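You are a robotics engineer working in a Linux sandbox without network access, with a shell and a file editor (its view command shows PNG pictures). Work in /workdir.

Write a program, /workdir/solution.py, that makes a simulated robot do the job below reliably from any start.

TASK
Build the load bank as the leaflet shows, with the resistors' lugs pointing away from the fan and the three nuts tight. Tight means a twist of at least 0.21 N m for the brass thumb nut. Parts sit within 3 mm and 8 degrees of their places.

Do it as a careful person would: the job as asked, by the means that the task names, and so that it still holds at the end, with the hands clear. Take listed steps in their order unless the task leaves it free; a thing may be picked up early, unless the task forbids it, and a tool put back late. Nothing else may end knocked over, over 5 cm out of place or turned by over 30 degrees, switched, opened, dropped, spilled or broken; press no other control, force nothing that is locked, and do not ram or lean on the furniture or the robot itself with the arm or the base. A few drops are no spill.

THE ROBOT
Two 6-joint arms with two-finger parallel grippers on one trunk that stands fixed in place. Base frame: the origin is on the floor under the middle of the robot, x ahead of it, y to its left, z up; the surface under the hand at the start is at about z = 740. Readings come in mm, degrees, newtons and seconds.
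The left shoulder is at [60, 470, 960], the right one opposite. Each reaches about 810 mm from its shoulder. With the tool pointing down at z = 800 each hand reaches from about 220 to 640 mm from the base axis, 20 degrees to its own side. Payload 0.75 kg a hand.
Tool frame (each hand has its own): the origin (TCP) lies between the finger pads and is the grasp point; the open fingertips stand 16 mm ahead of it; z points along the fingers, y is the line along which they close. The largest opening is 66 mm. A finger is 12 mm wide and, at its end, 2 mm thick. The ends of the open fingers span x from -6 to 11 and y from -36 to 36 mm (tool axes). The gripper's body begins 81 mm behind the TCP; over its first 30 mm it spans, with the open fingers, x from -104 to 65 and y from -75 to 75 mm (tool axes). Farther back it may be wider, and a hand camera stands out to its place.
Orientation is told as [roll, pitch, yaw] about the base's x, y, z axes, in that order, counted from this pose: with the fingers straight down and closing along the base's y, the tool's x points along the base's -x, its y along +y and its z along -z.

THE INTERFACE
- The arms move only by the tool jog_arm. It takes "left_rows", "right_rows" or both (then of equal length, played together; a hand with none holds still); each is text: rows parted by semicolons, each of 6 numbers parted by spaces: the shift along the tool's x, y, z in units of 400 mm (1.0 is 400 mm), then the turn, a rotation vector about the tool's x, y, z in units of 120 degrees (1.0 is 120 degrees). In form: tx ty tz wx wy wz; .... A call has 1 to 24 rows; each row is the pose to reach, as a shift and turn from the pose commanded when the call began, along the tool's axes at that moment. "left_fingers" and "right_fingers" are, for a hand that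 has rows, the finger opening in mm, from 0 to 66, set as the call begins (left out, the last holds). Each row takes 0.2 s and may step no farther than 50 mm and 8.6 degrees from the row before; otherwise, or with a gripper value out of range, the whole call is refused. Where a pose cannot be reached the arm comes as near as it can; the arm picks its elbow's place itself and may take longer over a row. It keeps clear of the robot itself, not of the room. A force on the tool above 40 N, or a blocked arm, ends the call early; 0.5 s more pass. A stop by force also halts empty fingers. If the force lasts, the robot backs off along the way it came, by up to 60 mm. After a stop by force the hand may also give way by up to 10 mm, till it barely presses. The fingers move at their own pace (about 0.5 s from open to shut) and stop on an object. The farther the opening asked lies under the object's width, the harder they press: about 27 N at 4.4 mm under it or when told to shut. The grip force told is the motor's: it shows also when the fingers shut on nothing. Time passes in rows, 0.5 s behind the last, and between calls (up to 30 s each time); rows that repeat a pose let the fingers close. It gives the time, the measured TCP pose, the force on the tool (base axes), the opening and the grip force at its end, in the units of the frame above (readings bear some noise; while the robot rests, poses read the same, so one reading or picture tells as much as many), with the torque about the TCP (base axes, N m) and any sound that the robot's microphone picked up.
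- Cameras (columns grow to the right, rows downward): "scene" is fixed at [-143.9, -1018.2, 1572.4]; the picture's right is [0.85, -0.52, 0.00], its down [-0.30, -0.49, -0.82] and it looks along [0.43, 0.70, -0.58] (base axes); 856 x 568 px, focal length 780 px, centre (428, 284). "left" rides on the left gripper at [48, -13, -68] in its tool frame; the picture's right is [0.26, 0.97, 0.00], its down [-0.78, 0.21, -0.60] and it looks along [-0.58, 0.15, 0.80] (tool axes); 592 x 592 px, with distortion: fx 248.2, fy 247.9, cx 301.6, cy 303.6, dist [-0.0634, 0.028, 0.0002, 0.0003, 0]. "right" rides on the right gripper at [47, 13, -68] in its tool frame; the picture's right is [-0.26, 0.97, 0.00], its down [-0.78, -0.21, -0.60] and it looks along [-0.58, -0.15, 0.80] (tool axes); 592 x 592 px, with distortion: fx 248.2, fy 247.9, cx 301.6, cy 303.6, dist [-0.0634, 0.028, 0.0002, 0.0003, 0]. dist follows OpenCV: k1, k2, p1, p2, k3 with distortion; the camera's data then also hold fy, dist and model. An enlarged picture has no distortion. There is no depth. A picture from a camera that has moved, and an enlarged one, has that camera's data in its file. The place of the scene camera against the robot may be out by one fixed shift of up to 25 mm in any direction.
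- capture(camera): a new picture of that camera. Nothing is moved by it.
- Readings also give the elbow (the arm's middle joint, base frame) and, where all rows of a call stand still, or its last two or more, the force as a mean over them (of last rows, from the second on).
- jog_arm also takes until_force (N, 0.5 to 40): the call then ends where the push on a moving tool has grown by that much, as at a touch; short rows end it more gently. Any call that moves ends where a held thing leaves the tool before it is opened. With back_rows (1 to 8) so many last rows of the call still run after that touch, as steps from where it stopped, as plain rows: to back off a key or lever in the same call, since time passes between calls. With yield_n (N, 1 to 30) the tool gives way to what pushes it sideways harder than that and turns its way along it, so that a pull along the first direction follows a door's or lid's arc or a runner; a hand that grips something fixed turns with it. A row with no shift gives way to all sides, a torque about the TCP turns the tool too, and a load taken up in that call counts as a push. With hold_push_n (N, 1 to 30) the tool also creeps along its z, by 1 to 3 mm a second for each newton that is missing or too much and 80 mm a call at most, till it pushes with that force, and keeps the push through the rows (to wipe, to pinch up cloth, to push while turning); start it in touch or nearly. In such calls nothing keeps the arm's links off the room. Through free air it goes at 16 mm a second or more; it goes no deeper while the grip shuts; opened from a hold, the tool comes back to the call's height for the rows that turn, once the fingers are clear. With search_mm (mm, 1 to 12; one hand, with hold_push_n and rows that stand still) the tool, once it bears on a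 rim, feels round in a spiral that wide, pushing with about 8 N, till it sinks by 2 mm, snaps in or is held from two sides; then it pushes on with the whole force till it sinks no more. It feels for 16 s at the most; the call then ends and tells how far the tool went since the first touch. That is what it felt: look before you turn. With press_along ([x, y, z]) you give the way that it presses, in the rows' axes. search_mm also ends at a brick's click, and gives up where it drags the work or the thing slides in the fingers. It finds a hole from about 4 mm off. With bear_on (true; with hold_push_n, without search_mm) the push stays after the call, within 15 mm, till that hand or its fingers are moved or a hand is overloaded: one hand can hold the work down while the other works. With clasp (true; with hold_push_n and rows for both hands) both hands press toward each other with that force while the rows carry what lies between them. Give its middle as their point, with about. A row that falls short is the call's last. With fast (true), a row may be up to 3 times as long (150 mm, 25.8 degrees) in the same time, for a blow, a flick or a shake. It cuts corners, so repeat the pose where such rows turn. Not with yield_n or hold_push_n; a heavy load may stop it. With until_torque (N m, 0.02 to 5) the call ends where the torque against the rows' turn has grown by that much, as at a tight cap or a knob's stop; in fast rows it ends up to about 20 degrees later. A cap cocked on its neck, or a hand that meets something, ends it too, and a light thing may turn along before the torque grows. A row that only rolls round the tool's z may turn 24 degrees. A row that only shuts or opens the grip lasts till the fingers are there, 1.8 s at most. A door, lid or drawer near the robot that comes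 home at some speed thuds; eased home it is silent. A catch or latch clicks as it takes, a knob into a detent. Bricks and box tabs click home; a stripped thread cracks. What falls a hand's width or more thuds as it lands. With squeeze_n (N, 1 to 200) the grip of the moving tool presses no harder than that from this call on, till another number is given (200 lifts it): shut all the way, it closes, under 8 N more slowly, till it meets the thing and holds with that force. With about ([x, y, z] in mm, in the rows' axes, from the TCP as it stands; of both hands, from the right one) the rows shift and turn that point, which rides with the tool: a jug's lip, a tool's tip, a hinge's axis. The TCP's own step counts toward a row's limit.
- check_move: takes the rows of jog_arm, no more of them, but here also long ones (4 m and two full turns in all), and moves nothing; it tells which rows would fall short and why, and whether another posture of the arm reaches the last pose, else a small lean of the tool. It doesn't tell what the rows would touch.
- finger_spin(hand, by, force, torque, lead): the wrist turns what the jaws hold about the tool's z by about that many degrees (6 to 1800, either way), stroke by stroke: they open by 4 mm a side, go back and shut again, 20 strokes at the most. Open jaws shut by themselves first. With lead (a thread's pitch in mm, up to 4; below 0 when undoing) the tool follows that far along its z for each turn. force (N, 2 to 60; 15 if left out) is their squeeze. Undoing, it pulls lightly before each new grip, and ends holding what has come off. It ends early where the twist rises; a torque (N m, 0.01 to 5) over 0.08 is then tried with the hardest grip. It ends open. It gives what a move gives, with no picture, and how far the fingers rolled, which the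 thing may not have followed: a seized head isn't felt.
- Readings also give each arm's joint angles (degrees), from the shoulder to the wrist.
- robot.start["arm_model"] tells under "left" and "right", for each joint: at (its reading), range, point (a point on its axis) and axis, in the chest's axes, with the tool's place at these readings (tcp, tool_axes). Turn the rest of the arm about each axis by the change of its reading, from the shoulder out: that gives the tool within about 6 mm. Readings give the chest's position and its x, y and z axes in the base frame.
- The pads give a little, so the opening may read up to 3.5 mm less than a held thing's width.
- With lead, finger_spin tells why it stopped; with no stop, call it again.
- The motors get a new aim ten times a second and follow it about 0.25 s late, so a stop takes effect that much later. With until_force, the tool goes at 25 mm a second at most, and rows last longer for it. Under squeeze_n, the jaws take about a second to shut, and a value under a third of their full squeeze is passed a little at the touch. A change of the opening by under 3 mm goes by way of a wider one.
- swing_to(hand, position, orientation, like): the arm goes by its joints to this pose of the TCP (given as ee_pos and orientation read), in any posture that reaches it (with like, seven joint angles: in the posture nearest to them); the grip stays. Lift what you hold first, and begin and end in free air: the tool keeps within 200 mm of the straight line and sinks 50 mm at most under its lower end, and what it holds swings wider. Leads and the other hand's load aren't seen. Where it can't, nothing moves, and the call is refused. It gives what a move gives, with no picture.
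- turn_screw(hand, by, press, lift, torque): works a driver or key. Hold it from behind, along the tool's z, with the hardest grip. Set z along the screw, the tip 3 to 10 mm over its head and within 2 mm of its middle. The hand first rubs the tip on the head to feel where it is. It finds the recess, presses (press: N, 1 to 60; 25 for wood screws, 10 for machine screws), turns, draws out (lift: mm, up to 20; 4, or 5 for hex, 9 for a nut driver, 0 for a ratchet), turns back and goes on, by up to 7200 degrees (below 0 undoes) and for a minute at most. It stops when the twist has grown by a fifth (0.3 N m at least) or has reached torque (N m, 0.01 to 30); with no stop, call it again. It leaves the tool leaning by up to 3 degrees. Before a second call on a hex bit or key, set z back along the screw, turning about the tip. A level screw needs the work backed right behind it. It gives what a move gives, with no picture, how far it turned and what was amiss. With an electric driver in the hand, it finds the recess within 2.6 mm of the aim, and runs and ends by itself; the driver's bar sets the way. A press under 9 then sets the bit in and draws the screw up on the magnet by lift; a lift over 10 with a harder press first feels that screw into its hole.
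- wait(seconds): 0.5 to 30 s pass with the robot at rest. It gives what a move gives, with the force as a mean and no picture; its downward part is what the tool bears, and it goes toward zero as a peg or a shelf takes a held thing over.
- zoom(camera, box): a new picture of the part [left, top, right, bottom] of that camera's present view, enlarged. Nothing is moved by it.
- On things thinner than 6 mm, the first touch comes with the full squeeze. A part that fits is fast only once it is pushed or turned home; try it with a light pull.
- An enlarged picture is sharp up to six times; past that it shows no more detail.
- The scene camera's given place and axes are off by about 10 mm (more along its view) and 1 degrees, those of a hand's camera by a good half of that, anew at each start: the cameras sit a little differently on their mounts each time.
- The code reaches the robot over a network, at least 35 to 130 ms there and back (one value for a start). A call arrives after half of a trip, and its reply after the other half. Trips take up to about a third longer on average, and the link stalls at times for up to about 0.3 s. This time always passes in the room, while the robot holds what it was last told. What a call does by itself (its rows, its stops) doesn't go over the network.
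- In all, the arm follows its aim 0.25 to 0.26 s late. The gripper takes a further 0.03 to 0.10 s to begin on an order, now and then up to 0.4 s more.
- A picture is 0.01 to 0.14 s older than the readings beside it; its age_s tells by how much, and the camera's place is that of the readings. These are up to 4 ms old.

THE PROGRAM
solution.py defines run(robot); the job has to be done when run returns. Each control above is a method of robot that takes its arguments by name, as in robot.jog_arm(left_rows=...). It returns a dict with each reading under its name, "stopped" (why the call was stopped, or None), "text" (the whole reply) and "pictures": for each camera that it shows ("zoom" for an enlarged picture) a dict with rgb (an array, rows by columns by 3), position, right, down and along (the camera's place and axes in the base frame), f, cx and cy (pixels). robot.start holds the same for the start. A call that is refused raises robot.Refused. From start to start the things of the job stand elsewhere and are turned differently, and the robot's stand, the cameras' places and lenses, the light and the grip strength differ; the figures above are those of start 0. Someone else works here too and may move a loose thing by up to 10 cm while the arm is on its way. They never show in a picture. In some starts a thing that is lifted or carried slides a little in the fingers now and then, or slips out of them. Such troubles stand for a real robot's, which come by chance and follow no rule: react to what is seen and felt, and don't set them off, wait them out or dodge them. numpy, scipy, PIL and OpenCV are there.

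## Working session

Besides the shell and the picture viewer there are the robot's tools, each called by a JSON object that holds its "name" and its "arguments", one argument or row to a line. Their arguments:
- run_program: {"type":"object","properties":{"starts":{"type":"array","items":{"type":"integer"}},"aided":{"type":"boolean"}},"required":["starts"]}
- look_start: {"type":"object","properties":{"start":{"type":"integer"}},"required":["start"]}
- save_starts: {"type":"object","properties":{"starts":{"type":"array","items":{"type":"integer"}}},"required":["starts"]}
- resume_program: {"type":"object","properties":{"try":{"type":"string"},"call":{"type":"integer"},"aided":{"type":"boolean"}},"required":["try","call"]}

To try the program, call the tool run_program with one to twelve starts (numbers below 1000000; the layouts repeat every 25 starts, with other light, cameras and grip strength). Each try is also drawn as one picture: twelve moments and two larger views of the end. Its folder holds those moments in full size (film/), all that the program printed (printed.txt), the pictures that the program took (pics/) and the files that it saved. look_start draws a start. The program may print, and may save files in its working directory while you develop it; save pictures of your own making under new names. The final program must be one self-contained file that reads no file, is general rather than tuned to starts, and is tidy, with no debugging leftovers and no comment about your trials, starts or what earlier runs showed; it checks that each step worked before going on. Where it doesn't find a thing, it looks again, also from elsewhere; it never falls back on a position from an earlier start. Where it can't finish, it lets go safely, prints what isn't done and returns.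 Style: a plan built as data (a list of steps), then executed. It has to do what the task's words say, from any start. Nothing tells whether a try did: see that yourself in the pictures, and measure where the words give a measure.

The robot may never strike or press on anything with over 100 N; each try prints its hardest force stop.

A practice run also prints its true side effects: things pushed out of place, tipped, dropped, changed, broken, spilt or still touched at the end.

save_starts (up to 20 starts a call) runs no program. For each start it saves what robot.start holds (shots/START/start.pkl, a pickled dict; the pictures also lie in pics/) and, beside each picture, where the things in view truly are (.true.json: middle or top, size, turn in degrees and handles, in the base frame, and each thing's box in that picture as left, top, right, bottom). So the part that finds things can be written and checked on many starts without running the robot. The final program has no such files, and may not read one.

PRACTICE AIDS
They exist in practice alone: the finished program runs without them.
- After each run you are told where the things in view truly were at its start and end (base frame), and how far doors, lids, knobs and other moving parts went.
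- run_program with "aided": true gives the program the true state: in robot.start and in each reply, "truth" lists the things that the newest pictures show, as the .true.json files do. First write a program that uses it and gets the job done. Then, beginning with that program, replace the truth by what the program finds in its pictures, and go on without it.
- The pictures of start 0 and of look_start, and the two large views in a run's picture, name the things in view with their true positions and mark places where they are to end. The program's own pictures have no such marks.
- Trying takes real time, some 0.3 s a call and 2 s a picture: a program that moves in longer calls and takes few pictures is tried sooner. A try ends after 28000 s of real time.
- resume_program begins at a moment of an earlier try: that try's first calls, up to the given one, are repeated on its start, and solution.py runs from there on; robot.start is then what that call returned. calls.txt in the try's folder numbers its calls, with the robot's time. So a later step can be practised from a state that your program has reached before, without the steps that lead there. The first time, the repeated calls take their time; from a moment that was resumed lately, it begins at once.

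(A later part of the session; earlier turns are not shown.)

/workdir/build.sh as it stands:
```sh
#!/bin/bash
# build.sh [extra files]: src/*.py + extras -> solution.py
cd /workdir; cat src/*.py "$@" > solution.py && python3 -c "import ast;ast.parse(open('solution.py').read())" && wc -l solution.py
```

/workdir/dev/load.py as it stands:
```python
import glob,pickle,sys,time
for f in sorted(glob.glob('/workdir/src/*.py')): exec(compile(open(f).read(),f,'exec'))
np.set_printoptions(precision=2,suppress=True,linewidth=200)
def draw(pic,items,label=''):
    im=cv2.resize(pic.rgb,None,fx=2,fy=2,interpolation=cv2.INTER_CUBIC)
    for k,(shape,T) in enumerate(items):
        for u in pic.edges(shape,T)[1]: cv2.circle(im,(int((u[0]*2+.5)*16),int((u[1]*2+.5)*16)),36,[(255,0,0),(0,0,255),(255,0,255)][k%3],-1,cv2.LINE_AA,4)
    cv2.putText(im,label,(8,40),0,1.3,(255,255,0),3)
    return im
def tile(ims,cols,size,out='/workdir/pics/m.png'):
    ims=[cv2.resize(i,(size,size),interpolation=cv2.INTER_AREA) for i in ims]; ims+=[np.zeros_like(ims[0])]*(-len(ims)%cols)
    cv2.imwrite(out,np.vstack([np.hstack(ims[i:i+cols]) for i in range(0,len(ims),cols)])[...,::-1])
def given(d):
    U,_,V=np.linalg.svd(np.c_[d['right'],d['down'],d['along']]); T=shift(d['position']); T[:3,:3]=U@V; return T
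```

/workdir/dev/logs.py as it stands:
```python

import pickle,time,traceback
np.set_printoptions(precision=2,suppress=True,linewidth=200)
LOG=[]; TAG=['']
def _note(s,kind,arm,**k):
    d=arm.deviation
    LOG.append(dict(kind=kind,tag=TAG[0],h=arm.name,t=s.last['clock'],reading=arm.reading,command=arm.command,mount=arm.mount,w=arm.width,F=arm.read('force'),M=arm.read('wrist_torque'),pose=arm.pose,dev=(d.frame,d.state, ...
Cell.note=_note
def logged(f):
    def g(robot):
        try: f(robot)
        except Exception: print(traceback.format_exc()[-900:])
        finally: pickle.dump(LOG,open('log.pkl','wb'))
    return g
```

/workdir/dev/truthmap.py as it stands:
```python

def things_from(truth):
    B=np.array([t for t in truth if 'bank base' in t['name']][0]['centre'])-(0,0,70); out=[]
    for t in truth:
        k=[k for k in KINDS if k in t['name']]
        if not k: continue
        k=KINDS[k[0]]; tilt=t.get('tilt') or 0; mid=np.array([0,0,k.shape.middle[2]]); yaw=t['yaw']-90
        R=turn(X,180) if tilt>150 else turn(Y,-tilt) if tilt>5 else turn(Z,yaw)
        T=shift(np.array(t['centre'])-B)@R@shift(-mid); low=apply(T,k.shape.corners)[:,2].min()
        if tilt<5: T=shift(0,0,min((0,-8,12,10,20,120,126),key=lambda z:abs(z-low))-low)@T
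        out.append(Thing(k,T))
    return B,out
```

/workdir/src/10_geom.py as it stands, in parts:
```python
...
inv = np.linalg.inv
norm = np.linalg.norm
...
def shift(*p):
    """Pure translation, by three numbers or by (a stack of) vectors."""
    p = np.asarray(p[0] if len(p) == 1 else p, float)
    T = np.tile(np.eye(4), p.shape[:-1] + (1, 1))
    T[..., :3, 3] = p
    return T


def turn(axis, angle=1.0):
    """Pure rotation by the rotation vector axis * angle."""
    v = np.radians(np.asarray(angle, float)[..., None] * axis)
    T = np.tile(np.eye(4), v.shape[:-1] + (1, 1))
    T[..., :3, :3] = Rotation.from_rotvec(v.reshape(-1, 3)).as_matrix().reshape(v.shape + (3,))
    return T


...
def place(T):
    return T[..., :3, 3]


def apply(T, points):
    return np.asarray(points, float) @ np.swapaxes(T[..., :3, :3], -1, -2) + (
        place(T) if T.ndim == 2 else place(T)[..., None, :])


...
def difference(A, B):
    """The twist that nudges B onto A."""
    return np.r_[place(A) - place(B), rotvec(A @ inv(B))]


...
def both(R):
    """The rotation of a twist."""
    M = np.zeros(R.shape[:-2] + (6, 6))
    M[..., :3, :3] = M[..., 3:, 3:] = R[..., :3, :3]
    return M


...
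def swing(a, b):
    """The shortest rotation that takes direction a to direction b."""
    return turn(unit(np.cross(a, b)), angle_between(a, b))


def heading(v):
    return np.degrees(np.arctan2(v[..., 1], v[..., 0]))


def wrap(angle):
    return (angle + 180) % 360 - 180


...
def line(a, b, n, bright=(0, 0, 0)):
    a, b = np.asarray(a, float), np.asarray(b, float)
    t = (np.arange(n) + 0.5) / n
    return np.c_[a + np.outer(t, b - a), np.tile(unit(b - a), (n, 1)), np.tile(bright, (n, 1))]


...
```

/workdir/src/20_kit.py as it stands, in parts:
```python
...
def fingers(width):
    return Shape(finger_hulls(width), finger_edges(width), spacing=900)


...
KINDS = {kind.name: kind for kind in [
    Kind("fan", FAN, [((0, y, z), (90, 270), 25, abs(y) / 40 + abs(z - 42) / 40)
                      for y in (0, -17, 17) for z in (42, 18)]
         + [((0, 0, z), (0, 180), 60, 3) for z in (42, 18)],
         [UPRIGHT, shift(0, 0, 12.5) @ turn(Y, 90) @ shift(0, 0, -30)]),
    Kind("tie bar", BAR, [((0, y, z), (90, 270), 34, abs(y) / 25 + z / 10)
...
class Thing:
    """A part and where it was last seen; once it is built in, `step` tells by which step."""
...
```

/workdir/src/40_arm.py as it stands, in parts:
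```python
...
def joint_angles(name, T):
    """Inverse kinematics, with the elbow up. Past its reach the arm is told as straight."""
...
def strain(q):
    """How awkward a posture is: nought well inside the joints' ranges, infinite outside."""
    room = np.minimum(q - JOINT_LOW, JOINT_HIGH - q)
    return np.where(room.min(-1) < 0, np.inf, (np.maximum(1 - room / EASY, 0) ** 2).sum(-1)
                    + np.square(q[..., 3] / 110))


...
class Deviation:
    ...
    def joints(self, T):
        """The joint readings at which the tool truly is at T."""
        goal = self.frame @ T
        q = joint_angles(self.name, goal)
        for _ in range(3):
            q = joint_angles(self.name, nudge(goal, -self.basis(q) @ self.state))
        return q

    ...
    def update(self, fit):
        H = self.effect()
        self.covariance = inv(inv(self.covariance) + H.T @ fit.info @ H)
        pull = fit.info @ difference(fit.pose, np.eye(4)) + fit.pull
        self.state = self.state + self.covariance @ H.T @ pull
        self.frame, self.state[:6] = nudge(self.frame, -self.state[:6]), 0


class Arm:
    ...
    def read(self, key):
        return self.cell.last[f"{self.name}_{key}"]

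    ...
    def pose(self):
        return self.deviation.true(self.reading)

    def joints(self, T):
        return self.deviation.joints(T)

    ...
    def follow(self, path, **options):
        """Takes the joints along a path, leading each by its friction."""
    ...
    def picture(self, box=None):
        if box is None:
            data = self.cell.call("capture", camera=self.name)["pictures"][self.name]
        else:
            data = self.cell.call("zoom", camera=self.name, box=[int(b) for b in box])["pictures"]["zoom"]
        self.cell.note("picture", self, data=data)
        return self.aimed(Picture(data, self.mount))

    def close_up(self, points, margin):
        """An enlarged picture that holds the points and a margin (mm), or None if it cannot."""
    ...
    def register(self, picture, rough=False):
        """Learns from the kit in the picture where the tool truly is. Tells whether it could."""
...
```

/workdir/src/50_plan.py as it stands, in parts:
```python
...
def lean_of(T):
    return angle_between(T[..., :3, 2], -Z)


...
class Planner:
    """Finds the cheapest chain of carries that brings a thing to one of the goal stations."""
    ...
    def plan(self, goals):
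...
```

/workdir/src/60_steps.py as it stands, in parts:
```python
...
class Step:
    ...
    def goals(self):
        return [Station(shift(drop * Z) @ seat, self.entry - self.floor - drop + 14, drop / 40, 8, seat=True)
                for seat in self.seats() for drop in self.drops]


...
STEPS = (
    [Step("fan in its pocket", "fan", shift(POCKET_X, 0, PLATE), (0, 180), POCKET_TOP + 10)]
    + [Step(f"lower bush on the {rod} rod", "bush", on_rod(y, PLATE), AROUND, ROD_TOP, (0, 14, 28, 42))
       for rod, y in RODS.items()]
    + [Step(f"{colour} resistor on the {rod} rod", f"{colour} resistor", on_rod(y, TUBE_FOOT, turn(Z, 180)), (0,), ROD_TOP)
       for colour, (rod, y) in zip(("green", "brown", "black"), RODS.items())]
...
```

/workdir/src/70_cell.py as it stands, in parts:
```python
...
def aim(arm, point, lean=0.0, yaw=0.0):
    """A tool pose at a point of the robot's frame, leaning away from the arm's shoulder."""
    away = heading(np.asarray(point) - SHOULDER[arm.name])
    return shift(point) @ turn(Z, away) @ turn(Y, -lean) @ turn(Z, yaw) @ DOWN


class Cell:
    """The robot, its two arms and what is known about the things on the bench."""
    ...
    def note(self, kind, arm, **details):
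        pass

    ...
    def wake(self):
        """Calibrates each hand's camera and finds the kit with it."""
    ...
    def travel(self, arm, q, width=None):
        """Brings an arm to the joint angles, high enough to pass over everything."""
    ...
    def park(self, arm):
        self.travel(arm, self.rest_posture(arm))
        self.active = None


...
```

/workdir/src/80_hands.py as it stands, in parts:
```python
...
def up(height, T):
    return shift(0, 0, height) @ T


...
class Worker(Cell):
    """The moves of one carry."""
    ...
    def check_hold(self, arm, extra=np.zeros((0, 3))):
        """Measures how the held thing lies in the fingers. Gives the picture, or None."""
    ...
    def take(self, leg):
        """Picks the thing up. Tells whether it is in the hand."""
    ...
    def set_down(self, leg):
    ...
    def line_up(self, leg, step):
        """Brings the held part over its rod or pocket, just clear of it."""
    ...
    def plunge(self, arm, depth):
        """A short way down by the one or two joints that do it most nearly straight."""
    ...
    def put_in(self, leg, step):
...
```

View /workdir/runs/010_start3/film.png

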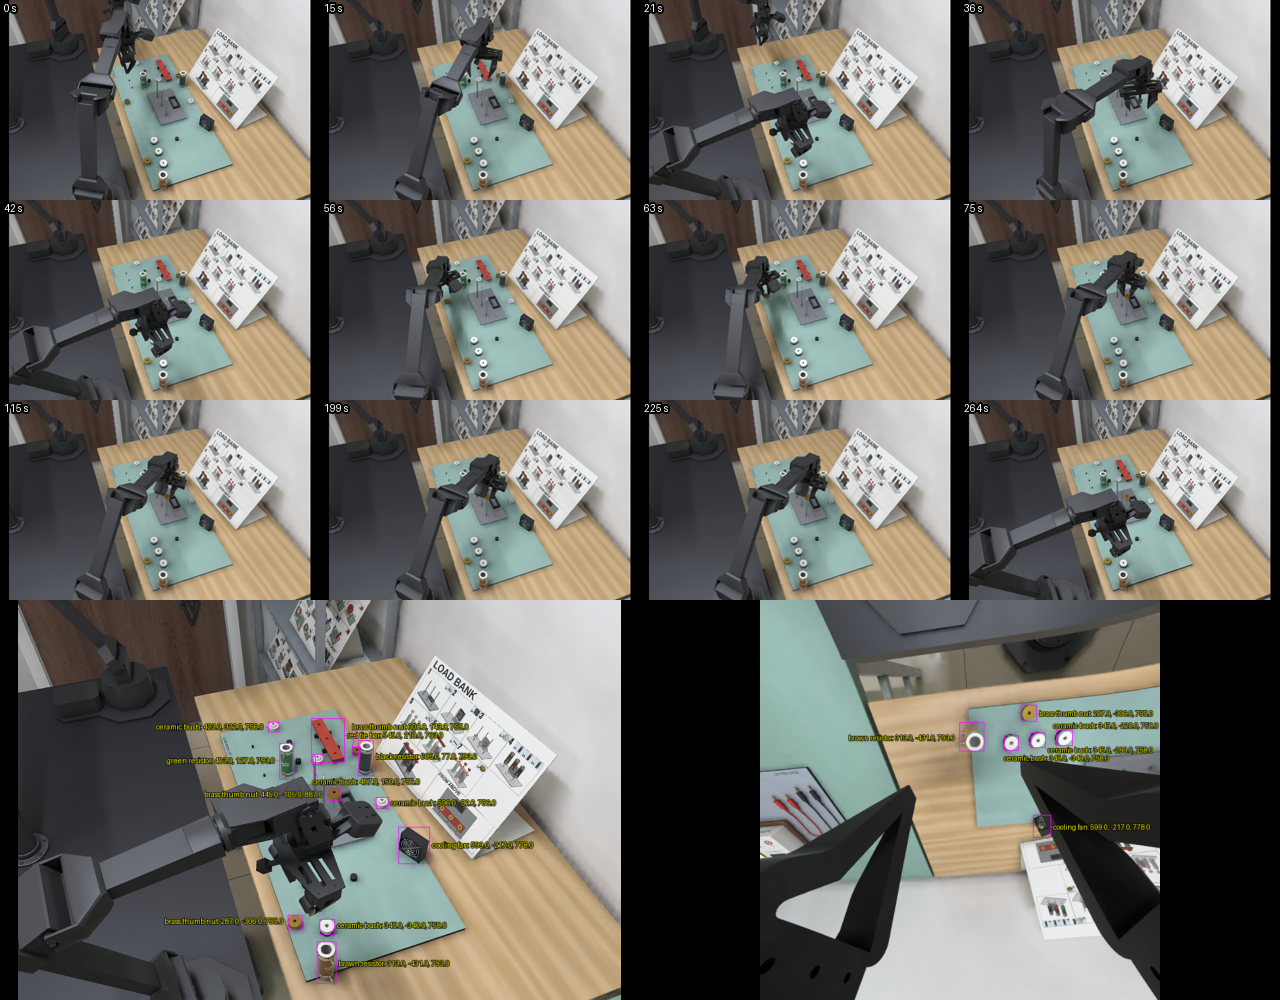

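```bash
cd /workdir; tail -22 runs/010_start3/calls.txt | cut -c1-260; cat > dev/log.py <<'E'
exec(open('/workdir/dev/load.py').read())
def load(run): return pickle.load(open(glob.glob(f'/workdir/runs/{run}/log.pkl')[0],'rb'))
def brief(L,kinds=None,tag=None,t0=0,t1=1e9):
    last=None
    for i,e in enumerate(L):
        k=e['kind']
        if (kinds and k not in kinds) or (tag and tag not in e['tag']) or not t0<=e['t']<=t1: continue
        if e['tag']!=last: print('##',e['tag']); last=e['tag']
        s='%d %.0f %s %s '%(i,e['t'],e['h'][0],k)
        if k in('sight','hold'):
            d=difference(e['fit'],e['guess'])
            if k=='hold': d=both(e['pose']).T@d
            s+='q%.2f '%e['quality']+str(d.round(1))
        elif k=='register': s+='q%.2f n%d '%(e['quality'],e['count'])+str(difference(e['fit']@e['pose'],e['pose']).round(1))
        elif k in('at grasp','lined up','descend'): s+=str(difference(e['pose'],e['goal']).round(1))+' F'+str(np.round(e['F']))
        elif k=='plunge': s+=str(e['moved'].round(1))+' F'+str(np.round(e['F']))
        elif k=='leg': s+=str(np.round(e['lean']))+(' seat' if e['seat'] else str(place(e['station'])))
        elif k=='shut': s+='w%.1f f%.1f'%(e['w'],e['force'])
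        elif k in('follow','trim','picture','travel','released'): continue
        else: s+=' '.join('%s=%s'%(a,np.round(b,2) if not isinstance(b,(str,type(None))) else b) for a,b in e.items() if a not in('kind','tag','h','t','reading','command','mount','w','F','M','pose','dev','truth'))
        print(s)
if __name__=='__main__' and len(sys.argv)>1 and sys.argv[0].endswith('log.py'):
    brief(load(sys.argv[1]),sys.argv[2].split(',') if len(sys.argv)>2 and sys.argv[2] else None,sys.argv[3] if len(sys.argv)>3 else None)
E
python3 dev/log.py 010_start3; python3 dev/log.py 010_start1 '' 'r'
```

```text
42 69.9 s jog_arm
43 70.0 s capture
44 70.1 s zoom
45 71.1 s jog_arm
46 72.3 s jog_arm
47 73.5 s jog_arm
48 73.5 s zoom
49 75.4 s jog_arm
50 75.5 s zoom
51 115.5 s finger_spin
52 115.5 s zoom
53 142.2 s finger_spin
54 142.3 s zoom
55 199.2 s finger_spin
56 199.3 s zoom
57 224.7 s finger_spin
58 224.7 s zoom
59 258.3 s finger_spin
60 258.4 s zoom
61 260.4 s jog_arm
62 260.4 s zoom
63 264.2 s jog_arm
## 
6 15 r register q0.89 n365 [-4.3 -6.3 -1.6  0.1 -1.   1.5]
7 15 r register q0.89 n366 [-0.  0.  0.  0.  0.  0.]
16 29 l register q0.87 n368 [ -5.1 -11.8  -2.3   2.   -1.   -0.4]
17 29 l register q0.87 n368 [-0.1  0.   0.1 -0.  -0.   0. ]
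23 36 r register q0.89 n361 [ 2.3  0.  -0.2  0.4  0.1 -0.2]
27 39 r register q0.97 n217 [-0.7 -2.8 -0.5 -0.1 -0.1  0.1]
33 45 l register q0.85 n353 [ 5.6 -0.   1.9 -0.4  0.   0.2]
37 48 l register q0.99 n221 [-0.9  3.2 -2.  -0.2  0.1 -0.1]
## nut tight on the right rod
38 48 r leg [0. 0.] seat
44 56 r register q1.00 n66 [ 0.4 -0.7 -1.3  0.1 -0.1 -0.1]
46 56 r sight q0.75 [ 0.2  1.3  4.9 -0.2 -1.2  0. ]
49 60 r at grasp [ 0.2 -0.6 -0.7 -0.  -0.1 -0.1] F[2. 6. 4.]
50 61 r shut w26.5 f33.1
53 63 r hold q0.74 [ 0.1  0.   1.5  1.4  1.  -0.4]
57 70 r register q0.97 n114 [ 0.4  0.6  0.6  0.1 -0.   0. ]
59 70 r hold q0.73 [-0.1  0.   0.  -0.2 -0.7  0.1]
60 70 r register q1.00 n12 [-0.1 -0.1  0.2  0.1 -0.  -0. ]
64 74 r lined up [ 0.   0.2 -1.7 -0.3  0.   0.1] F[ 4.  2. -6.]
66 74 r hold q0.73 [-0.1 -0.   0.1  0.2  0.   0. ]
68 75 r plunge [-0.3  0.  -9.1 -0.6  0.5 -0.1] F[-15. -15.   3.]
70 75 r hold q0.77 [ 1.3  0.1 -0.4 -0.2  4.7  0. ]
## lower bush on the right rod
88 88 r leg [30. 30.] seat
92 102 r register q0.98 n54 [-1.6  0.7  0.   0.  -0.   0. ]
94 102 r sight q0.82 [ 0.6  0.1  1.6 -0.   0.2 -0. ]
98 107 r at grasp [-0.7  0.1  0.8 -0.4  0.1  0.2] F[ 4.  5. -2.]
99 109 r shut w28.3 f29.6
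102 111 r hold q0.83 [ 0.6  0.   0.1 -0.1  0.1  0.2]
106 116 r register q0.97 n224 [ 0.3  0.   1.7 -0.3 -0.2  0.2]
108 116 r hold q0.86 [-0.   0.   0.  -0.1 -0.1  0.2]
109 116 r register q0.94 n95 [ 0.1 -0.   0.1  0.   0.  -0. ]
121 130 r lined up [-0.9 -1.4 -2.5 -0.3 -0.1  0. ] F[-2. -1. -7.]
123 130 r hold q0.89 [ 0.  -0.   0.   0.  -0.  -0.1]
125 132 r plunge [  0.5   0.5 -12.4  -0.3   0.7  -0.3] F[2. 2. 4.]
127 132 r hold q0.89 [ 0. -0. -0.  0.  0. -0.]
129 134 r descend [ 0.2  0.1  0.  -0.3  0.2  0. ] F[6. 2. 4.]
131 137 r descend [-0.2 -0.6 -1.4 -0.3 -0.   0. ] F[6. 4. 4.]
133 139 r descend [-0.2 -0.6 -1.5 -0.3 -0.   0.1] F[3. 2. 5.]
135 139 r hold q0.92 [ 0.  -0.   0.   0.   0.1 -0. ]
139 144 r register q0.96 n238 [ 0.  -0.4  1.  -0.2 -0.1  0.1]
141 144 r sight q0.96 [-0.1 -0.  -0.7  0.1  0.2 -0. ]
## black resistor on the right rod
142 144 r leg [30. 30.] seat
146 149 r register q1.00 n57 [ 0.6  2.1 -0.2  0.1 -0.   0.1]
148 149 r sight q0.73 [ 5.6  4.4  2.   0.3 -0.1  0. ]
157 160 r at grasp [-0.1  1.8  1.4  0.6 -0.1  0. ] F[ 8. 11. -0.]
158 162 r shut w30.6 f29.9
161 164 r hold q0.70 [ 1.8 -0.8  1.1  0.6  0.5 -0.4]
165 169 r register q0.86 n203 [-0.8 -0.4 -0.  -0.   0.3 -0.1]
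167 169 r hold q0.71 [ 0.1 -0.1 -0.1  0.1  0.   0.1]
168 169 r register q0.83 n92 [ 0.1  0.5  0.1 -0.1  0.1 -0.1]
180 182 r lined up [-0.1  0.3 -0.4 -0.3 -0.1  1.3] F[2. 2. 0.]
182 182 r hold q0.70 [-0.   0.1  0.  -0.1  0.   0. ]
184 184 r plunge [ -0.7  -0.8 -13.2  -1.    1.4  -0.1] F[-4. -3.  1.]
186 184 r hold q0.73 [-0.   0.1 -0.  -0.  -0.  -0. ]
188 187 r descend [-0.7  0.  -0.5 -0.1  0.3  0.1] F[3. 2. 5.]
190 190 r descend [-1.1  0.5 -0.5 -0.   0.5 -0.1] F[2. 3. 5.]
192 192 r descend [-0.3  0.8  1.7  0.   0.4  0.4] F[2. 2. 7.]
194 192 r hold q0.68 [ 0.  -0.1  0.   0.   0.1  0.1]
198 197 r register q0.79 n217 [-0.4 -0.7  0.   0.1  0.  -0. ]
200 197 r sight q0.78 [-2.2  1.2  0.8 -0.   0.8  0.2]
## upper bush on the right rod
201 197 r leg [0. 0.] seat
205 207 r register q0.90 n138 [-1.5 -0.5  0.1  0.1 -0.1  0. ]
207 207 r sight q0.89 [ 0.3  0.4  1.6 -0.1  0.1  0. ]
211 212 r at grasp [-0.3  0.8 -0.4  0.6  0.1 -0.2] F[-2. -1.  4.]
212 213 r shut w28.1 f30.0
215 215 r hold q0.94 [-0.1 -0.  -0.3 -0.2 -0.1  0. ]
219 220 r register q0.93 n202 [0.7 0.3 0.3 0.  0.1 0. ]
221 220 r hold q0.87 [-0. -0. -0.  0. -0. -0.]
222 220 r register q0.84 n57 [-0.1  0.   0.2  0.1 -0.1  0. ]
225 223 r lined up [-0.1  0.1 -1.4 -0.1  0.  -0.1] F[-8. -6. -3.]
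227 223 r hold q0.86 [-0. -0.  0.  0. -0. -0.]
229 225 r plunge [  0.6   0.4 -12.   -0.3   0.4   0. ] F[0. 1. 5.]
231 225 r hold q0.89 [ 0.   0.   0.  -0.1 -0.   0. ]
233 227 r descend [-0.1  0.7  0.7  0.1 -0.1  0.2] F[10.  7. 12.]
235 227 r hold q0.97 [ 0.   0.  -0.  -0.   0.1  0. ]
239 231 r register q0.86 n247 [ 0.2  0.1  0.1 -0.1  0.  -0.1]
241 231 r sight q0.85 [-0.2  0.4  0.  -0.  -0.   0. ]
```

```bash
cd /workdir; cat > dev/a27.py <<'E'
exec(open('/workdir/dev/log.py').read())
L=load('010_start3'); P=[e for e in L if e['kind']=='picture'][-8:]
for e in P: print(e['t'],place(e['pose']),joint_angles(e['h'],e['reading']),e['w'])
tile([e['data']['rgb'] for e in P],4,450)
E
python3 dev/a27.py; ls runs/010_start3; cat runs/010_start3/printed.txt | tail -3
```

```text
73.5 [-24.22 -64.88 168.06] [43.21 38.22 60.23  0.81 80.65 -0.22] 26.5
75.4 [-24.52 -64.84 158.98] [43.27 39.2  60.23  0.71 80.47 -0.05] 26.5
115.5 [-24.56 -64.75 156.69] [ 43.13  39.47  60.2    1.1   80.62 175.25] 26.9
142.2 [-24.96 -65.79 153.9 ] [ 42.43  39.26  61.16   2.84  79.79 175.32] 27.0
199.2 [-23.15 -64.14 146.6 ] [ 42.2   40.02  61.23   3.47  78.8  175.52] 26.9
224.7 [-23.18 -64.18 151.92] [ 42.13  40.05  60.16   3.64  80.16 175.4 ] 27.3
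258.3 [-22.2  -65.64 179.39] [ 41.8   39.95  55.07   3.96  86.3  151.68] 64.4
260.4 [-21.48 -65.38 230.93] [ 41.8   38.51  47.81   3.95  93.48 152.48] 64.4
calls.txt
film
film.png
log.pkl
pics
printed.txt
solution.py
199 [-23.15 -64.14 146.6 ] ['stopped: the arm has no room for the strokes']
224 [-23.18 -64.18 151.92] ['stopped: the arm has no room for the strokes']
258 [-22.2  -65.64 179.39] ['stopped: the force on the tool changed by as much as was asked; the commanded pose is now the measured one']
```

View /workdir/pics/m.png

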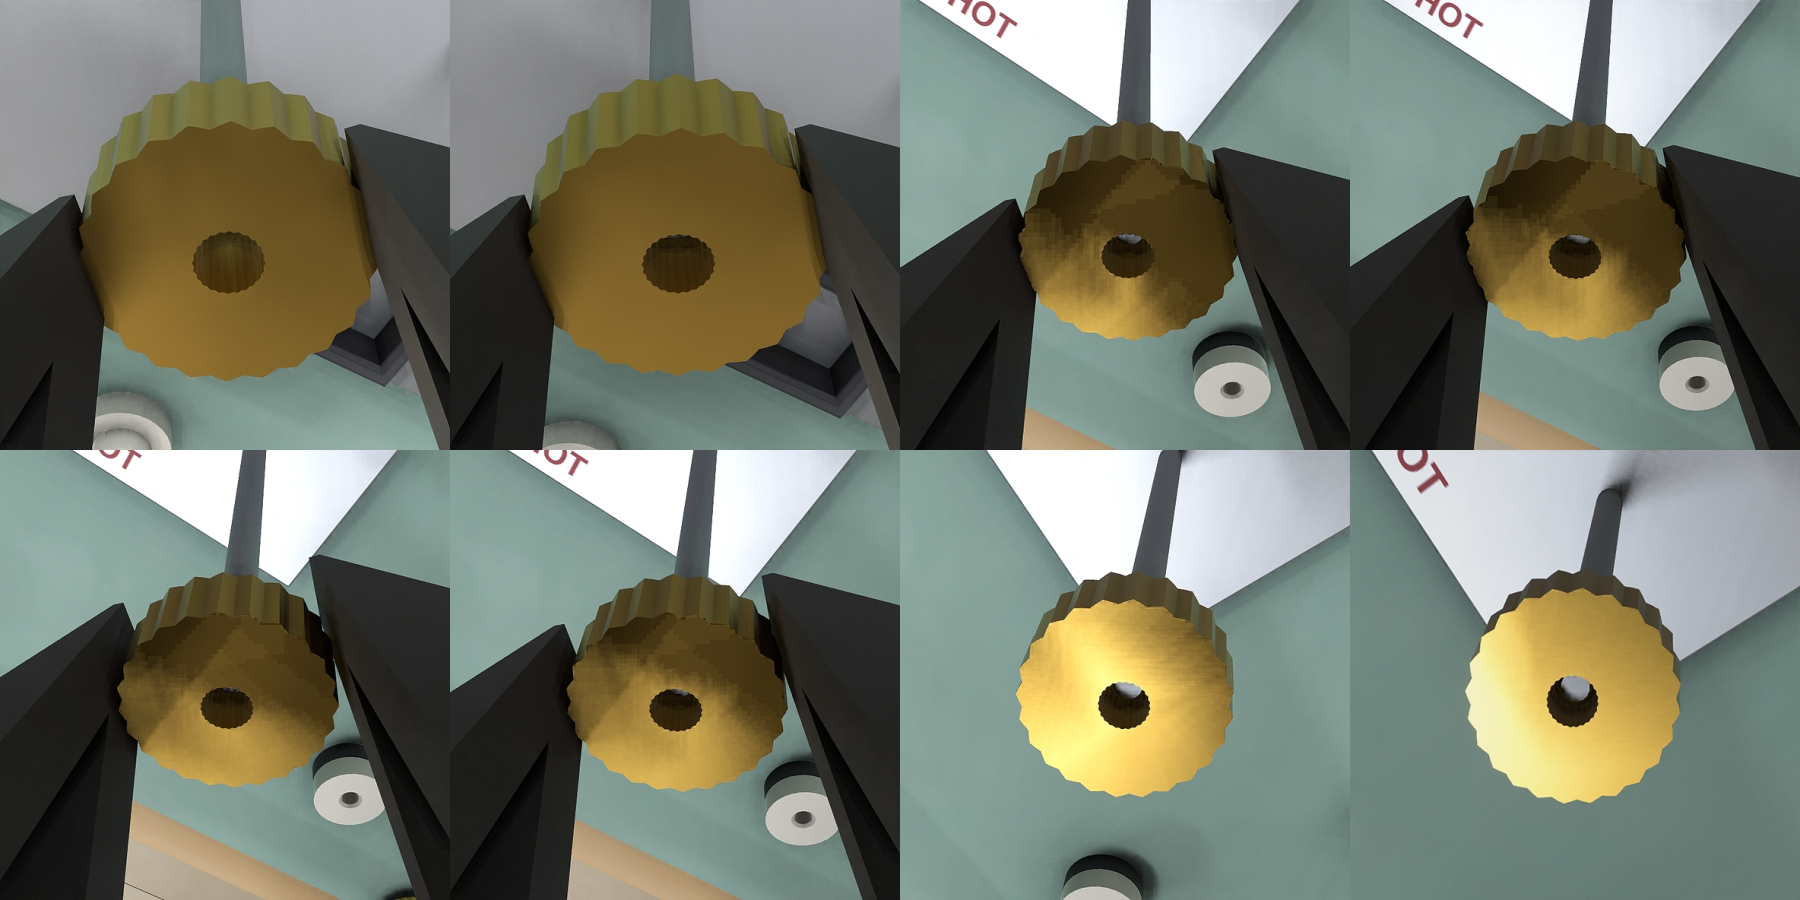

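```bash
cd /workdir; cat >> dev/logs.py <<'E'
CALLS=[0]; _call=Cell.call
def _counted(s,control,**k):
    CALLS[0]+=1; r=_call(s,control,**k); t=r.get('text','')
    if r.get('stopped') or 'sound' in t or 'heard' in t: LOG.append(dict(kind='event',tag=TAG[0],h='-',t=r['clock'],call=CALLS[0],what=str(r.get('stopped'))[:70]+'|'+' '.join(l for l in t.split('\n') if 'sound' in l or 'heard' in l)[:90]))
    return r
Cell.call=_counted
def save_state(c,name,**more):
    st=dict(call=CALLS[0],active=c.active and c.active.name,more=more,
      things=[(t.kind.name,t.pose,None if t.step is None else STEPS.index(t.step)) for t in c.things],
      arms={a.name:dict(dev=dict(a.deviation.__dict__),mount=a.mount,command=a.command,way=a.way,in_hand=a.in_hand,held=None if a.held is None else c.things.index(a.held),lens={k:v for k,v in c.robot.start['pictures'][a.name].items() if k!='rgb'}) for a in c.arms})
    pickle.dump(st,open('state_%s.pkl'%name,'wb'))
def restore(cls,robot):
    import base64; st=pickle.loads(base64.b64decode(STATE)); CALLS[0]=st['call']
    robot.start['pictures']={h:dict(a['lens'],rgb=np.zeros((592,592,3),np.uint8)) for h,a in st['arms'].items()}
    c=cls(robot)
    for k,p,s in st['things']: c.things.append(Thing(KINDS[k],p)); c.things[-1].step=None if s is None else STEPS[s]
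    for a in c.arms:
        d=st['arms'][a.name]; a.deviation.__dict__.update(d['dev']); a.mount,a.command,a.way,a.in_hand=d['mount'],d['command'],d['way'],d['in_hand']; a.held=None if d['held'] is None else c.things[d['held']]
        if st['active']==a.name: c.active=a
    return c,st['more']
E
cat > dev/mkstate.py <<'E'
import sys,base64,pickle
b=open(f'/workdir/runs/{sys.argv[1]}/state_{sys.argv[2]}.pkl','rb').read(); print('resume call',pickle.loads(b)['call'])
open('/workdir/dev/state.py','w').write('STATE=%r\n'%base64.b64encode(b).decode())
E
cat > dev/x_common.py <<'E'

def carry(c,step,stop_before=False):
    for n in range(5):
        cand=[x for x in c.things if x.kind is step.kind and x.step is None and (step.kind.name!='bush' or (x.pose[2,2]>0)==(step.seat[2,2]>0))]
        if n and last in cand: cand=[last]
        legs=[l for l in(Planner(c.arms,c.things,x).plan(step.goals()) for x in cand) if l]
        l=min(legs,key=lambda l:l.cost); last=l.thing; TAG[0]=step.title
        c.note('leg',l.arm,lean=(lean_of(l.thing.pose@l.grasp),lean_of(l.station.pose@l.grasp)),seat=l.station.seat,station=l.station.pose)
        if not c.take(l): print('take failed',step.title); return None
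        if not l.station.seat: c.set_down(l); continue
        if stop_before: return l
        f=c.put_in(l,step); print(step.title[:7],int(c.last['clock']),'q%.2f'%f.quality,difference(f.pose,l.thing.pose).round(1)); return l
def nut_truth(c,a,step):
    a.close_up(np.array([place(step.seat)+(0,0,15)]),25)
    t=[t for t in c.last['truth'] if 'nut' in t['name'] and t['centre'][2]>860]
    p=apply(a.deviation.frame,place(step.seat))
    t=min(t,key=lambda t:norm(np.array(t['centre'][:2])-p[:2])) if t else None
    return t and (t['centre'][2],t['yaw'],t['tilt'])
def strokes(c,l,step,torques,count=60):
    a=l.arm; axis=shift(place(step.seat)); T0=a.pose; pose=T0@a.in_hand
    T0=shift(np.r_[place(step.seat)[:2],place(pose)[2]])@swing(pose[:3,2],Z)@shift(-place(pose))@T0
    yaws=np.arange(-330,331,5.); at=lambda y,dz=0:shift(0,0,dz)@axis@turn(Z,y)@inv(axis)@T0
    Q=a.joints(at(yaws)); ok=np.isfinite(strain(Q))&(Q[:,2]>26)&(np.abs(Q[:,5])<160); ok[1:]&=np.abs(np.diff(Q[:,5]))<90
    i=j=len(yaws)//2
    while i>0 and ok[i-1]: i-=1
    while j<len(yaws)-1 and ok[j+1]: j+=1
    lo,hi=yaws[i],yaws[j]; print('range',lo,hi,'lean',lean_of(T0).round(),a.name)
    y=0; dz=0; torques=list(torques)
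    for k in range(count):
        ys=np.linspace(y,lo,int((y-lo)/7)+2)[1:]; q0=a.q; M0=a.read('wrist_torque')[2]
        stop=a.follow(np.array([a.joints(at(v,dz-2-(y-v)/360)) for v in ys]),until_torque=torques[0])
        got=y+wrap(heading(a.pose[:3,1])-heading(at(lo)[:3,1]))+lo-y; M=a.read('wrist_torque')[2]; z=place(a.pose)[2]-place(T0)[2]; F=np.round(a.read('force'))
        dz=min(dz,max(z,dz-1.5)); w=a.width
        a.fingers(37,rows=2); a.held=None
        print(k,int(c.last['clock']),'%d>%d'%(y,got),'M%.2f z%.1f w%.1f'%(M,z,w),F,stop and stop[:22],nut_truth(c,a,step))
        if stop:
            torques.pop(0)
            if not torques: break
        a.follow(np.array([a.joints(at(v,dz)) for v in np.linspace(got,hi,int((hi-got)/7)+2)[1:]])); y=hi
        a.fingers(0,rows=2)
    a.fingers(40); a.line(up(40,a.pose))
E
cat > dev/e8.py <<'E'

@logged
def run(robot):
    c=Worker(robot); B,c.things=things_from(robot.start['truth']); c.wake()
    for a in c.arms:
        for p,lean,yaw in(((430,260*a.side,1000),0,-50*a.side),((330,150*a.side,950),10,60*a.side)):
            c.travel(a,joint_angles(a.name,aim(a,p,lean,yaw))); a.register(a.picture())
    for step in STEPS[:11]:
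        if carry(c,step) is None: return
    save_state(c,'stack')
    step=STEPS[-1]; KINDS['nut'].grasps=KINDS['nut'].grasps@shift(2.7,0,0)
    l=carry(c,step,True); a=l.arm; c.line_up(l,step); save_state(c,'lined'); print('sunk',c.plunge(a,10),place(a.pose@a.in_hand)); c.check_hold(a); print(place(a.pose@a.in_hand),nut_truth(c,a,step))
    strokes(c,l,step,(.3,.5,.8,1.5),22)
    c.park(c.active)
E
./build.sh dev/logs.py dev/truthmap.py dev/x_common.py dev/e8.py
```

```text
1547 solution.py
```

{"name": "run_program", "arguments": {
  "starts": [1,3,5],
  "aided": true
}}

```text
start 1: the program ran to its end; ended at 1119 s after 560 calls; force stops 0; side effects: none; picture: runs/011_start1/film.png
truly, at the start (base frame, mm): ceramic bush middle [302.0, -48.0, 748.0], turned -77.0 degrees; ceramic bush middle [395.0, -270.0, 758.0], turned 180.0 degrees; green resistor middle [467.0, 264.0, 793.0], turned -54.0 degrees; ceramic bush middle [402.0, 65.0, 756.0], turned 110.0 degrees; ceramic bush middle [395.0, -330.0, 758.0], turned 180.0 degrees; brown resistor middle [563.0, -403.0, 793.0], turned 140.0 degrees; ceramic bush middle [387.0, 298.0, 756.0], turned 150.0 degrees; ceramic bush middle [395.0, -390.0, 758.0], turned 180.0 degrees; black resistor middle [495.0, 71.0, 793.0], turned -50.0 degrees; red tie bar middle [595.0, 160.0, 763.0], turned -90.0 degrees; cooling fan middle [619.0, -67.0, 778.0], turned -93.0 degrees; brass thumb nut middle [377.0, -173.0, 755.0], turned -168.0 degrees; brass thumb nut middle [300.0, -266.0, 747.0], turned -29.0 degrees; brass thumb nut middle [472.0, -261.0, 755.0], turned -101.0 degrees; load bank kit board middle [495.0, -90.0, 750.0], turned -90.0 degrees; load bank base middle [520.0,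 -90.0, 818.0], turned -90.0 degrees
truly, at the end (base frame, mm): ceramic bush middle [495.0, -90.0, 766.0], turned 90.0 degrees; green resistor middle [489.0, -25.0, 813.0], turned -89.0 degrees; ceramic bush middle [495.0, -25.0, 766.0], turned 45.0 degrees; ceramic bush middle [495.0, -155.0, 859.0], turned 180.0 degrees; brown resistor middle [488.0, -90.0, 813.0], turned -90.0 degrees; ceramic bush middle [495.0, -155.0, 766.0], turned 90.0 degrees; black resistor middle [489.0, -154.0, 813.0], turned -90.0 degrees; red tie bar middle [495.0, -90.0, 871.0], turned -90.0 degrees; cooling fan middle [561.0, -90.0, 788.0], turned -90.0 degrees; brass thumb nut middle [495.0, -155.0, 881.0], turned 13.0 degrees; brass thumb nut middle [300.0, -266.0, 747.0], turned -29.0 degrees; brass thumb nut middle [472.0, -261.0, 755.0], turned -101.0 degrees
fan in  83 q0.95 [ 0.3 -0.1 -0.2  0.2  0.1  0.1]
lower b 123 q0.88 [ 0.4 -0.2 -1.1 -0.  -0.  -0. ]
lower b 180 q0.86 [ 0.1 -0.3 -1.   0.  -0.1 -0. ]
lower b 261 q0.90 [-0.2 -0.  -0.3 -0.  -0.1 -0. ]
green r 304 q0.69 [ 0.1  0.6 -0.   0.1  0.  -0.3]
brown r 350 q0.68 [-0.9 -0.2  2.6  0.1 -0.1 -0.2]
black r 397 q0.74 [ 0.6  0.5 -0.9 -0.3  0.  -0.3]
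upper b 443 q0.93 [-0.1  0.1 -0.7  0.  -0.  -0. ]
upper b 489 q0.83 [-0.   0.6  0.1  0.2 -0.1 -0. ]
upper b 530 q0.99 [-0.1  1.  -0.2 -0.2 -0.1  0. ]
tie bar 561 q0.98 [ 0.1 -0.  -0.1 -0.1 -1.7  0.3]
sunk 9.06572448020927 [-25.88 -64.74 134.08]
[-27.22 -64.64 134.12] (888.0, 89.0, 6)
range -115.0 195.0 lean 5.0 right
0 595 0>-114 M0.04 z-1.4 w26.8 [-14.  -9.   1.] None (887.0, -25.0, 0)
1 620 195>-114 M0.05 z-3.6 w26.4 [-20. -13.  -0.] None (886.0, 23.0, 0)
2 645 195>-114 M0.08 z-6.1 w26.3 [-14. -10.  -1.] None (885.0, 78.0, 0)
3 670 195>-114 M0.04 z-7.4 w27.0 [-20. -14.  -0.] None (884.0, 130.0, 0)
4 695 195>-114 M0.08 z-8.3 w27.1 [-19. -13.   0.] None (883.0, 180.0, 0)
5 721 195>-114 M0.06 z-10.1 w26.2 [-21. -16.  -0.] None (883.0, -131.0, 0)
6 746 195>-114 M0.05 z-11.6 w26.5 [-19. -14.  -1.] None (882.0, -73.0, 0)
7 774 195>-101 M-0.14 z-13.2 w26.3 [4. 2. 0.] stopped in row 21 (rig (881.0, 8.0, 0)
8 796 195>-113 M0.06 z-1.7 w0.2 [-21. -15.  -2.] None (881.0, 9.0, 0)
9 820 195>-114 M0.01 z-1.6 w0.0 [-21. -15.  -2.] None (881.0, 10.0, 0)
10 843 195>-114 M0.07 z-1.7 w0.0 [-22. -14.  -2.] None (881.0, 10.0, 0)
11 866 195>-114 M0.02 z-1.9 w0.0 [-21. -14.  -2.] None (881.0, 10.0, 0)
12 889 195>-114 M0.05 z-1.8 w0.1 [-18. -11.  -2.] None (881.0, 10.0, 0)
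13 912 195>-113 M0.02 z-1.8 w0.3 [-21. -14.  -2.] None (881.0, 10.0, 0)
14 936 195>-113 M0.00 z-1.8 w0.0 [-20. -13.  -0.] None (881.0, 11.0, 0)
15 959 195>-114 M0.05 z-1.9 w0.1 [-22. -15.  -1.] None (881.0, 11.0, 0)
16 982 195>-114 M0.01 z-2.0 w0.3 [-22. -14.  -2.] None (881.0, 11.0, 0)
17 1005 195>-114 M0.02 z-1.7 w0.0 [-15. -10.   0.] None (881.0, 12.0, 0)
18 1029 195>-114 M0.04 z-1.7 w0.1 [-19. -12.  -1.] None (881.0, 12.0, 0)
19 1052 195>-114 M0.02 z-1.9 w0.0 [-21. -14.  -3.] None (881.0, 13.0, 0)
20 1075 195>-114 M0.03 z-1.7 w0.2 [-22. -13.  -2.] None (881.0, 13.0, 0)
21 1098 195>-114 M0.06 z-1.7 w0.0 [-17. -11.  -0.] None (881.0, 13.0, 0)

start 3: the program ran to its end; ended at 395 s after 268 calls; force stops 0; side effects: bank black is still touched; picture: runs/011_start3/film.png
truly, at the start (base frame, mm): ceramic bush middle [596.0, -52.0, 756.0], turned -128.0 degrees; ceramic bush middle [345.0, -220.0, 758.0], turned 180.0 degrees; green resistor middle [403.0, 127.0, 793.0], turned -33.0 degrees; ceramic bush middle [423.0, 322.0, 756.0], turned 122.0 degrees; ceramic bush middle [345.0, -280.0, 758.0], turned 180.0 degrees; brown resistor middle [313.0, -431.0, 793.0], turned 6.0 degrees; ceramic bush middle [497.0, 150.0, 756.0], turned 179.0 degrees; ceramic bush middle [345.0, -340.0, 758.0], turned 180.0 degrees; black resistor middle [605.0, 77.0, 793.0], turned 145.0 degrees; red tie bar middle [545.0, 210.0, 763.0], turned -90.0 degrees; cooling fan middle [599.0, -217.0, 778.0], turned -63.0 degrees; brass thumb nut middle [293.0, 46.0, 755.0], turned -26.0 degrees; brass thumb nut middle [608.0, 143.0, 755.0], turned -62.0 degrees; brass thumb nut middle [287.0, -306.0, 755.0], turned -177.0 degrees; load bank kit board middle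 [445.0, -40.0, 750.0], turned -90.0 degrees; load bank base middle [470.0, -40.0, 818.0], turned -90.0 degrees
truly, at the end (base frame, mm): ceramic bush middle [468.0, -29.0, 766.0], turned 74.0 degrees; ceramic bush middle [345.0, -220.0, 758.0], turned 180.0 degrees; green resistor middle [439.0, 25.0, 813.0], turned -89.0 degrees; ceramic bush middle [445.0, 25.0, 766.0], turned -135.0 degrees; ceramic bush middle [345.0, -280.0, 758.0], turned 180.0 degrees; brown resistor middle [437.0, -40.0, 817.0], turned -91.0 degrees; ceramic bush middle [472.0, -107.0, 766.0], turned -100.0 degrees; ceramic bush middle [345.0, -340.0, 758.0], turned 180.0 degrees; black resistor middle [608.0, 70.0, 796.0], turned 145.0 degrees; red tie bar middle [545.0, 210.0, 763.0], turned -90.0 degrees; cooling fan middle [597.0, -212.0, 778.0], turned -63.0 degrees; brass thumb nut middle [293.0, 46.0, 755.0], turned -26.0 degrees; brass thumb nut middle [608.0, 143.0, 755.0], turned -62.0 degrees; brass thumb nut middle [287.0, -306.0, 755.0], turned -177.0 degrees; load bank base middle [470.0, -40.0, 818.0], turned -90.0 degrees; load bank leaflet middle [789.0, -56.0, 873.0], turned -82.0 degrees
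fan in  108 q0.36 [ 0.3  8.  -0.7  1.4  1.4  1. ]
lower b 167 q0.91 [ 0.2  0.  -1.1 -0.1 -0.1 -0. ]
lower b 218 q0.04 [ 2.  -0.9 -6.6 -0.1  0.1  0. ]
lower b 273 q0.00 [0. 0. 0. 0. 0. 0.]
green r 323 q0.72 [ 0.8  0.8 -0.4  0.3 -0.   0.8]
brown r 384 q0.78 [-6.9  0.2  3.8  0.9  0.2  0.1]
take failed black resistor on the right rod

start 5: the program ran to its end; ended at 1105 s after 564 calls; force stops 0; side effects: none; picture: runs/011_start5/film.png
truly, at the start (base frame, mm): ceramic bush middle [494.0, 26.0, 756.0], turned 157.0 degrees; ceramic bush middle [345.0, -320.0, 758.0], turned 180.0 degrees; green resistor middle [407.0, 241.0, 793.0], turned 157.0 degrees; ceramic bush middle [319.0, 138.0, 756.0], turned 65.0 degrees; ceramic bush middle [345.0, -380.0, 758.0], turned 180.0 degrees; brown resistor middle [308.0, -260.0, 793.0], turned -115.0 degrees; ceramic bush middle [350.0, 197.0, 756.0], turned -105.0 degrees; ceramic bush middle [345.0, -440.0, 758.0], turned 180.0 degrees; black resistor middle [607.0, 46.0, 793.0], turned 94.0 degrees; red tie bar middle [545.0, 110.0, 763.0], turned -90.0 degrees; cooling fan middle [501.0, -293.0, 778.0], turned -138.0 degrees; brass thumb nut middle [277.0, 54.0, 755.0], turned -167.0 degrees; brass thumb nut middle [601.0, -230.0, 755.0], turned -125.0 degrees; brass thumb nut middle [499.0, -435.0, 755.0], turned -9.0 degrees; load bank kit board middle [445.0, -140.0, 750.0], turned -90.0 degrees; load bank base middle [470.0, -140.0, 818.0], turned -90.0 degrees
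truly, at the end (base frame, mm): ceramic bush middle [443.0, -76.0, 766.0], turned 135.0 degrees; ceramic bush middle [443.0, -77.0, 859.0], turned 179.0 degrees; green resistor middle [437.0, -76.0, 813.0], turned -91.0 degrees; ceramic bush middle [443.0, -142.0, 766.0], turned -16.0 degrees; brown resistor middle [436.0, -142.0, 813.0], turned -89.0 degrees; ceramic bush middle [443.0, -207.0, 766.0], turned -15.0 degrees; black resistor middle [436.0, -207.0, 813.0], turned -90.0 degrees; red tie bar middle [444.0, -141.0, 871.0], turned -90.0 degrees; cooling fan middle [509.0, -141.0, 788.0], turned -90.0 degrees; brass thumb nut middle [443.0, -206.0, 881.0], turned -59.0 degrees; brass thumb nut middle [601.0, -230.0, 755.0], turned -125.0 degrees; brass thumb nut middle [499.0, -435.0, 755.0], turned -9.0 degrees
fan in  87 q0.90 [-0.7 -0.6  0.5 -0.   0.6 -0.2]
lower b 131 q0.93 [-0.3 -0.3 -1.1 -0.1 -0.1 -0. ]
lower b 174 q0.87 [ 0.5 -0.2 -0.9 -0.1 -0.   0. ]
lower b 218 q0.96 [-0.7  0.5 -1.2  0.1  0.1 -0. ]
green r 274 q0.71 [-0.7  0.5 -0.4  0.  -0.2 -0.9]
brown r 315 q0.77 [-0.5 -0.5 -0.1  0.2 -0.2  0.7]
black r 393 q0.71 [-0.6 -0.6  0.1  0.4  0.1  0.5]
upper b 440 q0.95 [-0.4  0.1 -0.  -0.1 -0.1  0. ]
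upper b 478 q0.98 [-0.2 -0.  -0.4 -0.2 -0.4 -0. ]
upper b 511 q0.83 [-0.  -0.7 -0.1 -0.   0.  -0. ]
tie bar 545 q1.00 [ 0.7  1.4 -0.2 -0.   0.5  0. ]
sunk 1.5103773103479625 [-24.01 -64.3  142.05]
[-24.01 -64.33 142.06] (896.0, 91.0, 1)
range -125.0 190.0 lean 1.0 right
0 588 0>-124 M-0.01 z-2.3 w26.2 [-2. -1.  1.] None (887.0, -34.0, 0)
1 614 190>-124 M0.02 z-4.8 w26.4 [-14. -10.  -0.] None (886.0, 11.0, 0)
2 638 190>-124 M0.01 z-5.7 w26.2 [-10.  -8.  -1.] None (885.0, 65.0, 0)
3 664 190>-124 M-0.01 z-7.6 w26.6 [-6. -5.  1.] None (885.0, 108.0, 0)
4 689 190>-124 M0.00 z-9.5 w26.6 [-7. -6.  1.] None (884.0, 157.0, 0)
5 712 190>-124 M0.04 z-11.0 w26.3 [-9. -6.  0.] None (883.0, -155.0, 0)
6 740 190>-124 M0.02 z-12.7 w26.2 [-14.  -9.   0.] None (882.0, -108.0, 0)
7 763 190>-123 M0.19 z-14.0 w26.4 [-10.  -6.  -0.] None (881.0, -47.0, 0)
8 781 190>-234 M-0.19 z-15.0 w24.5 [3. 3. 1.] stopped in row 10 (rig (881.0, -72.0, 0)
9 799 190>-103 M0.02 z-5.4 w0.0 [-8. -6.  1.] None (881.0, -70.0, 0)
10 823 190>-103 M-0.01 z-5.5 w0.0 [-6. -5.  1.] None (881.0, -69.0, 0)
11 847 190>-104 M0.00 z-5.3 w0.1 [-6. -6.  2.] None (881.0, -69.0, 0)
12 871 190>-103 M-0.01 z-5.3 w0.0 [-9. -7.  0.] None (881.0, -67.0, 0)
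13 894 190>-103 M-0.02 z-5.5 w0.0 [-8. -7.  0.] None (881.0, -67.0, 0)
14 918 190>-103 M0.00 z-5.4 w0.0 [-11.  -8.   0.] None (881.0, -66.0, 0)
15 942 190>-103 M-0.04 z-5.5 w0.3 [-12.  -9.  -0.] None (881.0, -65.0, 0)
16 966 190>-103 M-0.01 z-5.3 w0.0 [-8. -7.  1.] None (881.0, -64.0, 0)
17 989 190>-103 M0.02 z-5.5 w0.0 [-12. -10.  -1.] None (881.0, -64.0, 0)
18 1013 190>-104 M-0.02 z-5.5 w0.3 [-12.  -9.   0.] None (881.0, -63.0, 0)
19 1037 190>-104 M-0.04 z-5.5 w0.0 [-9. -7. -1.] None (881.0, -62.0, 0)
20 1061 190>-103 M0.00 z-5.5 w0.1 [-12.  -8.   0.] None (881.0, -61.0, 0)
21 1085 190>-104 M0.01 z-5.4 w0.0 [-11.  -9.   0.] None (881.0, -60.0, 0)
```

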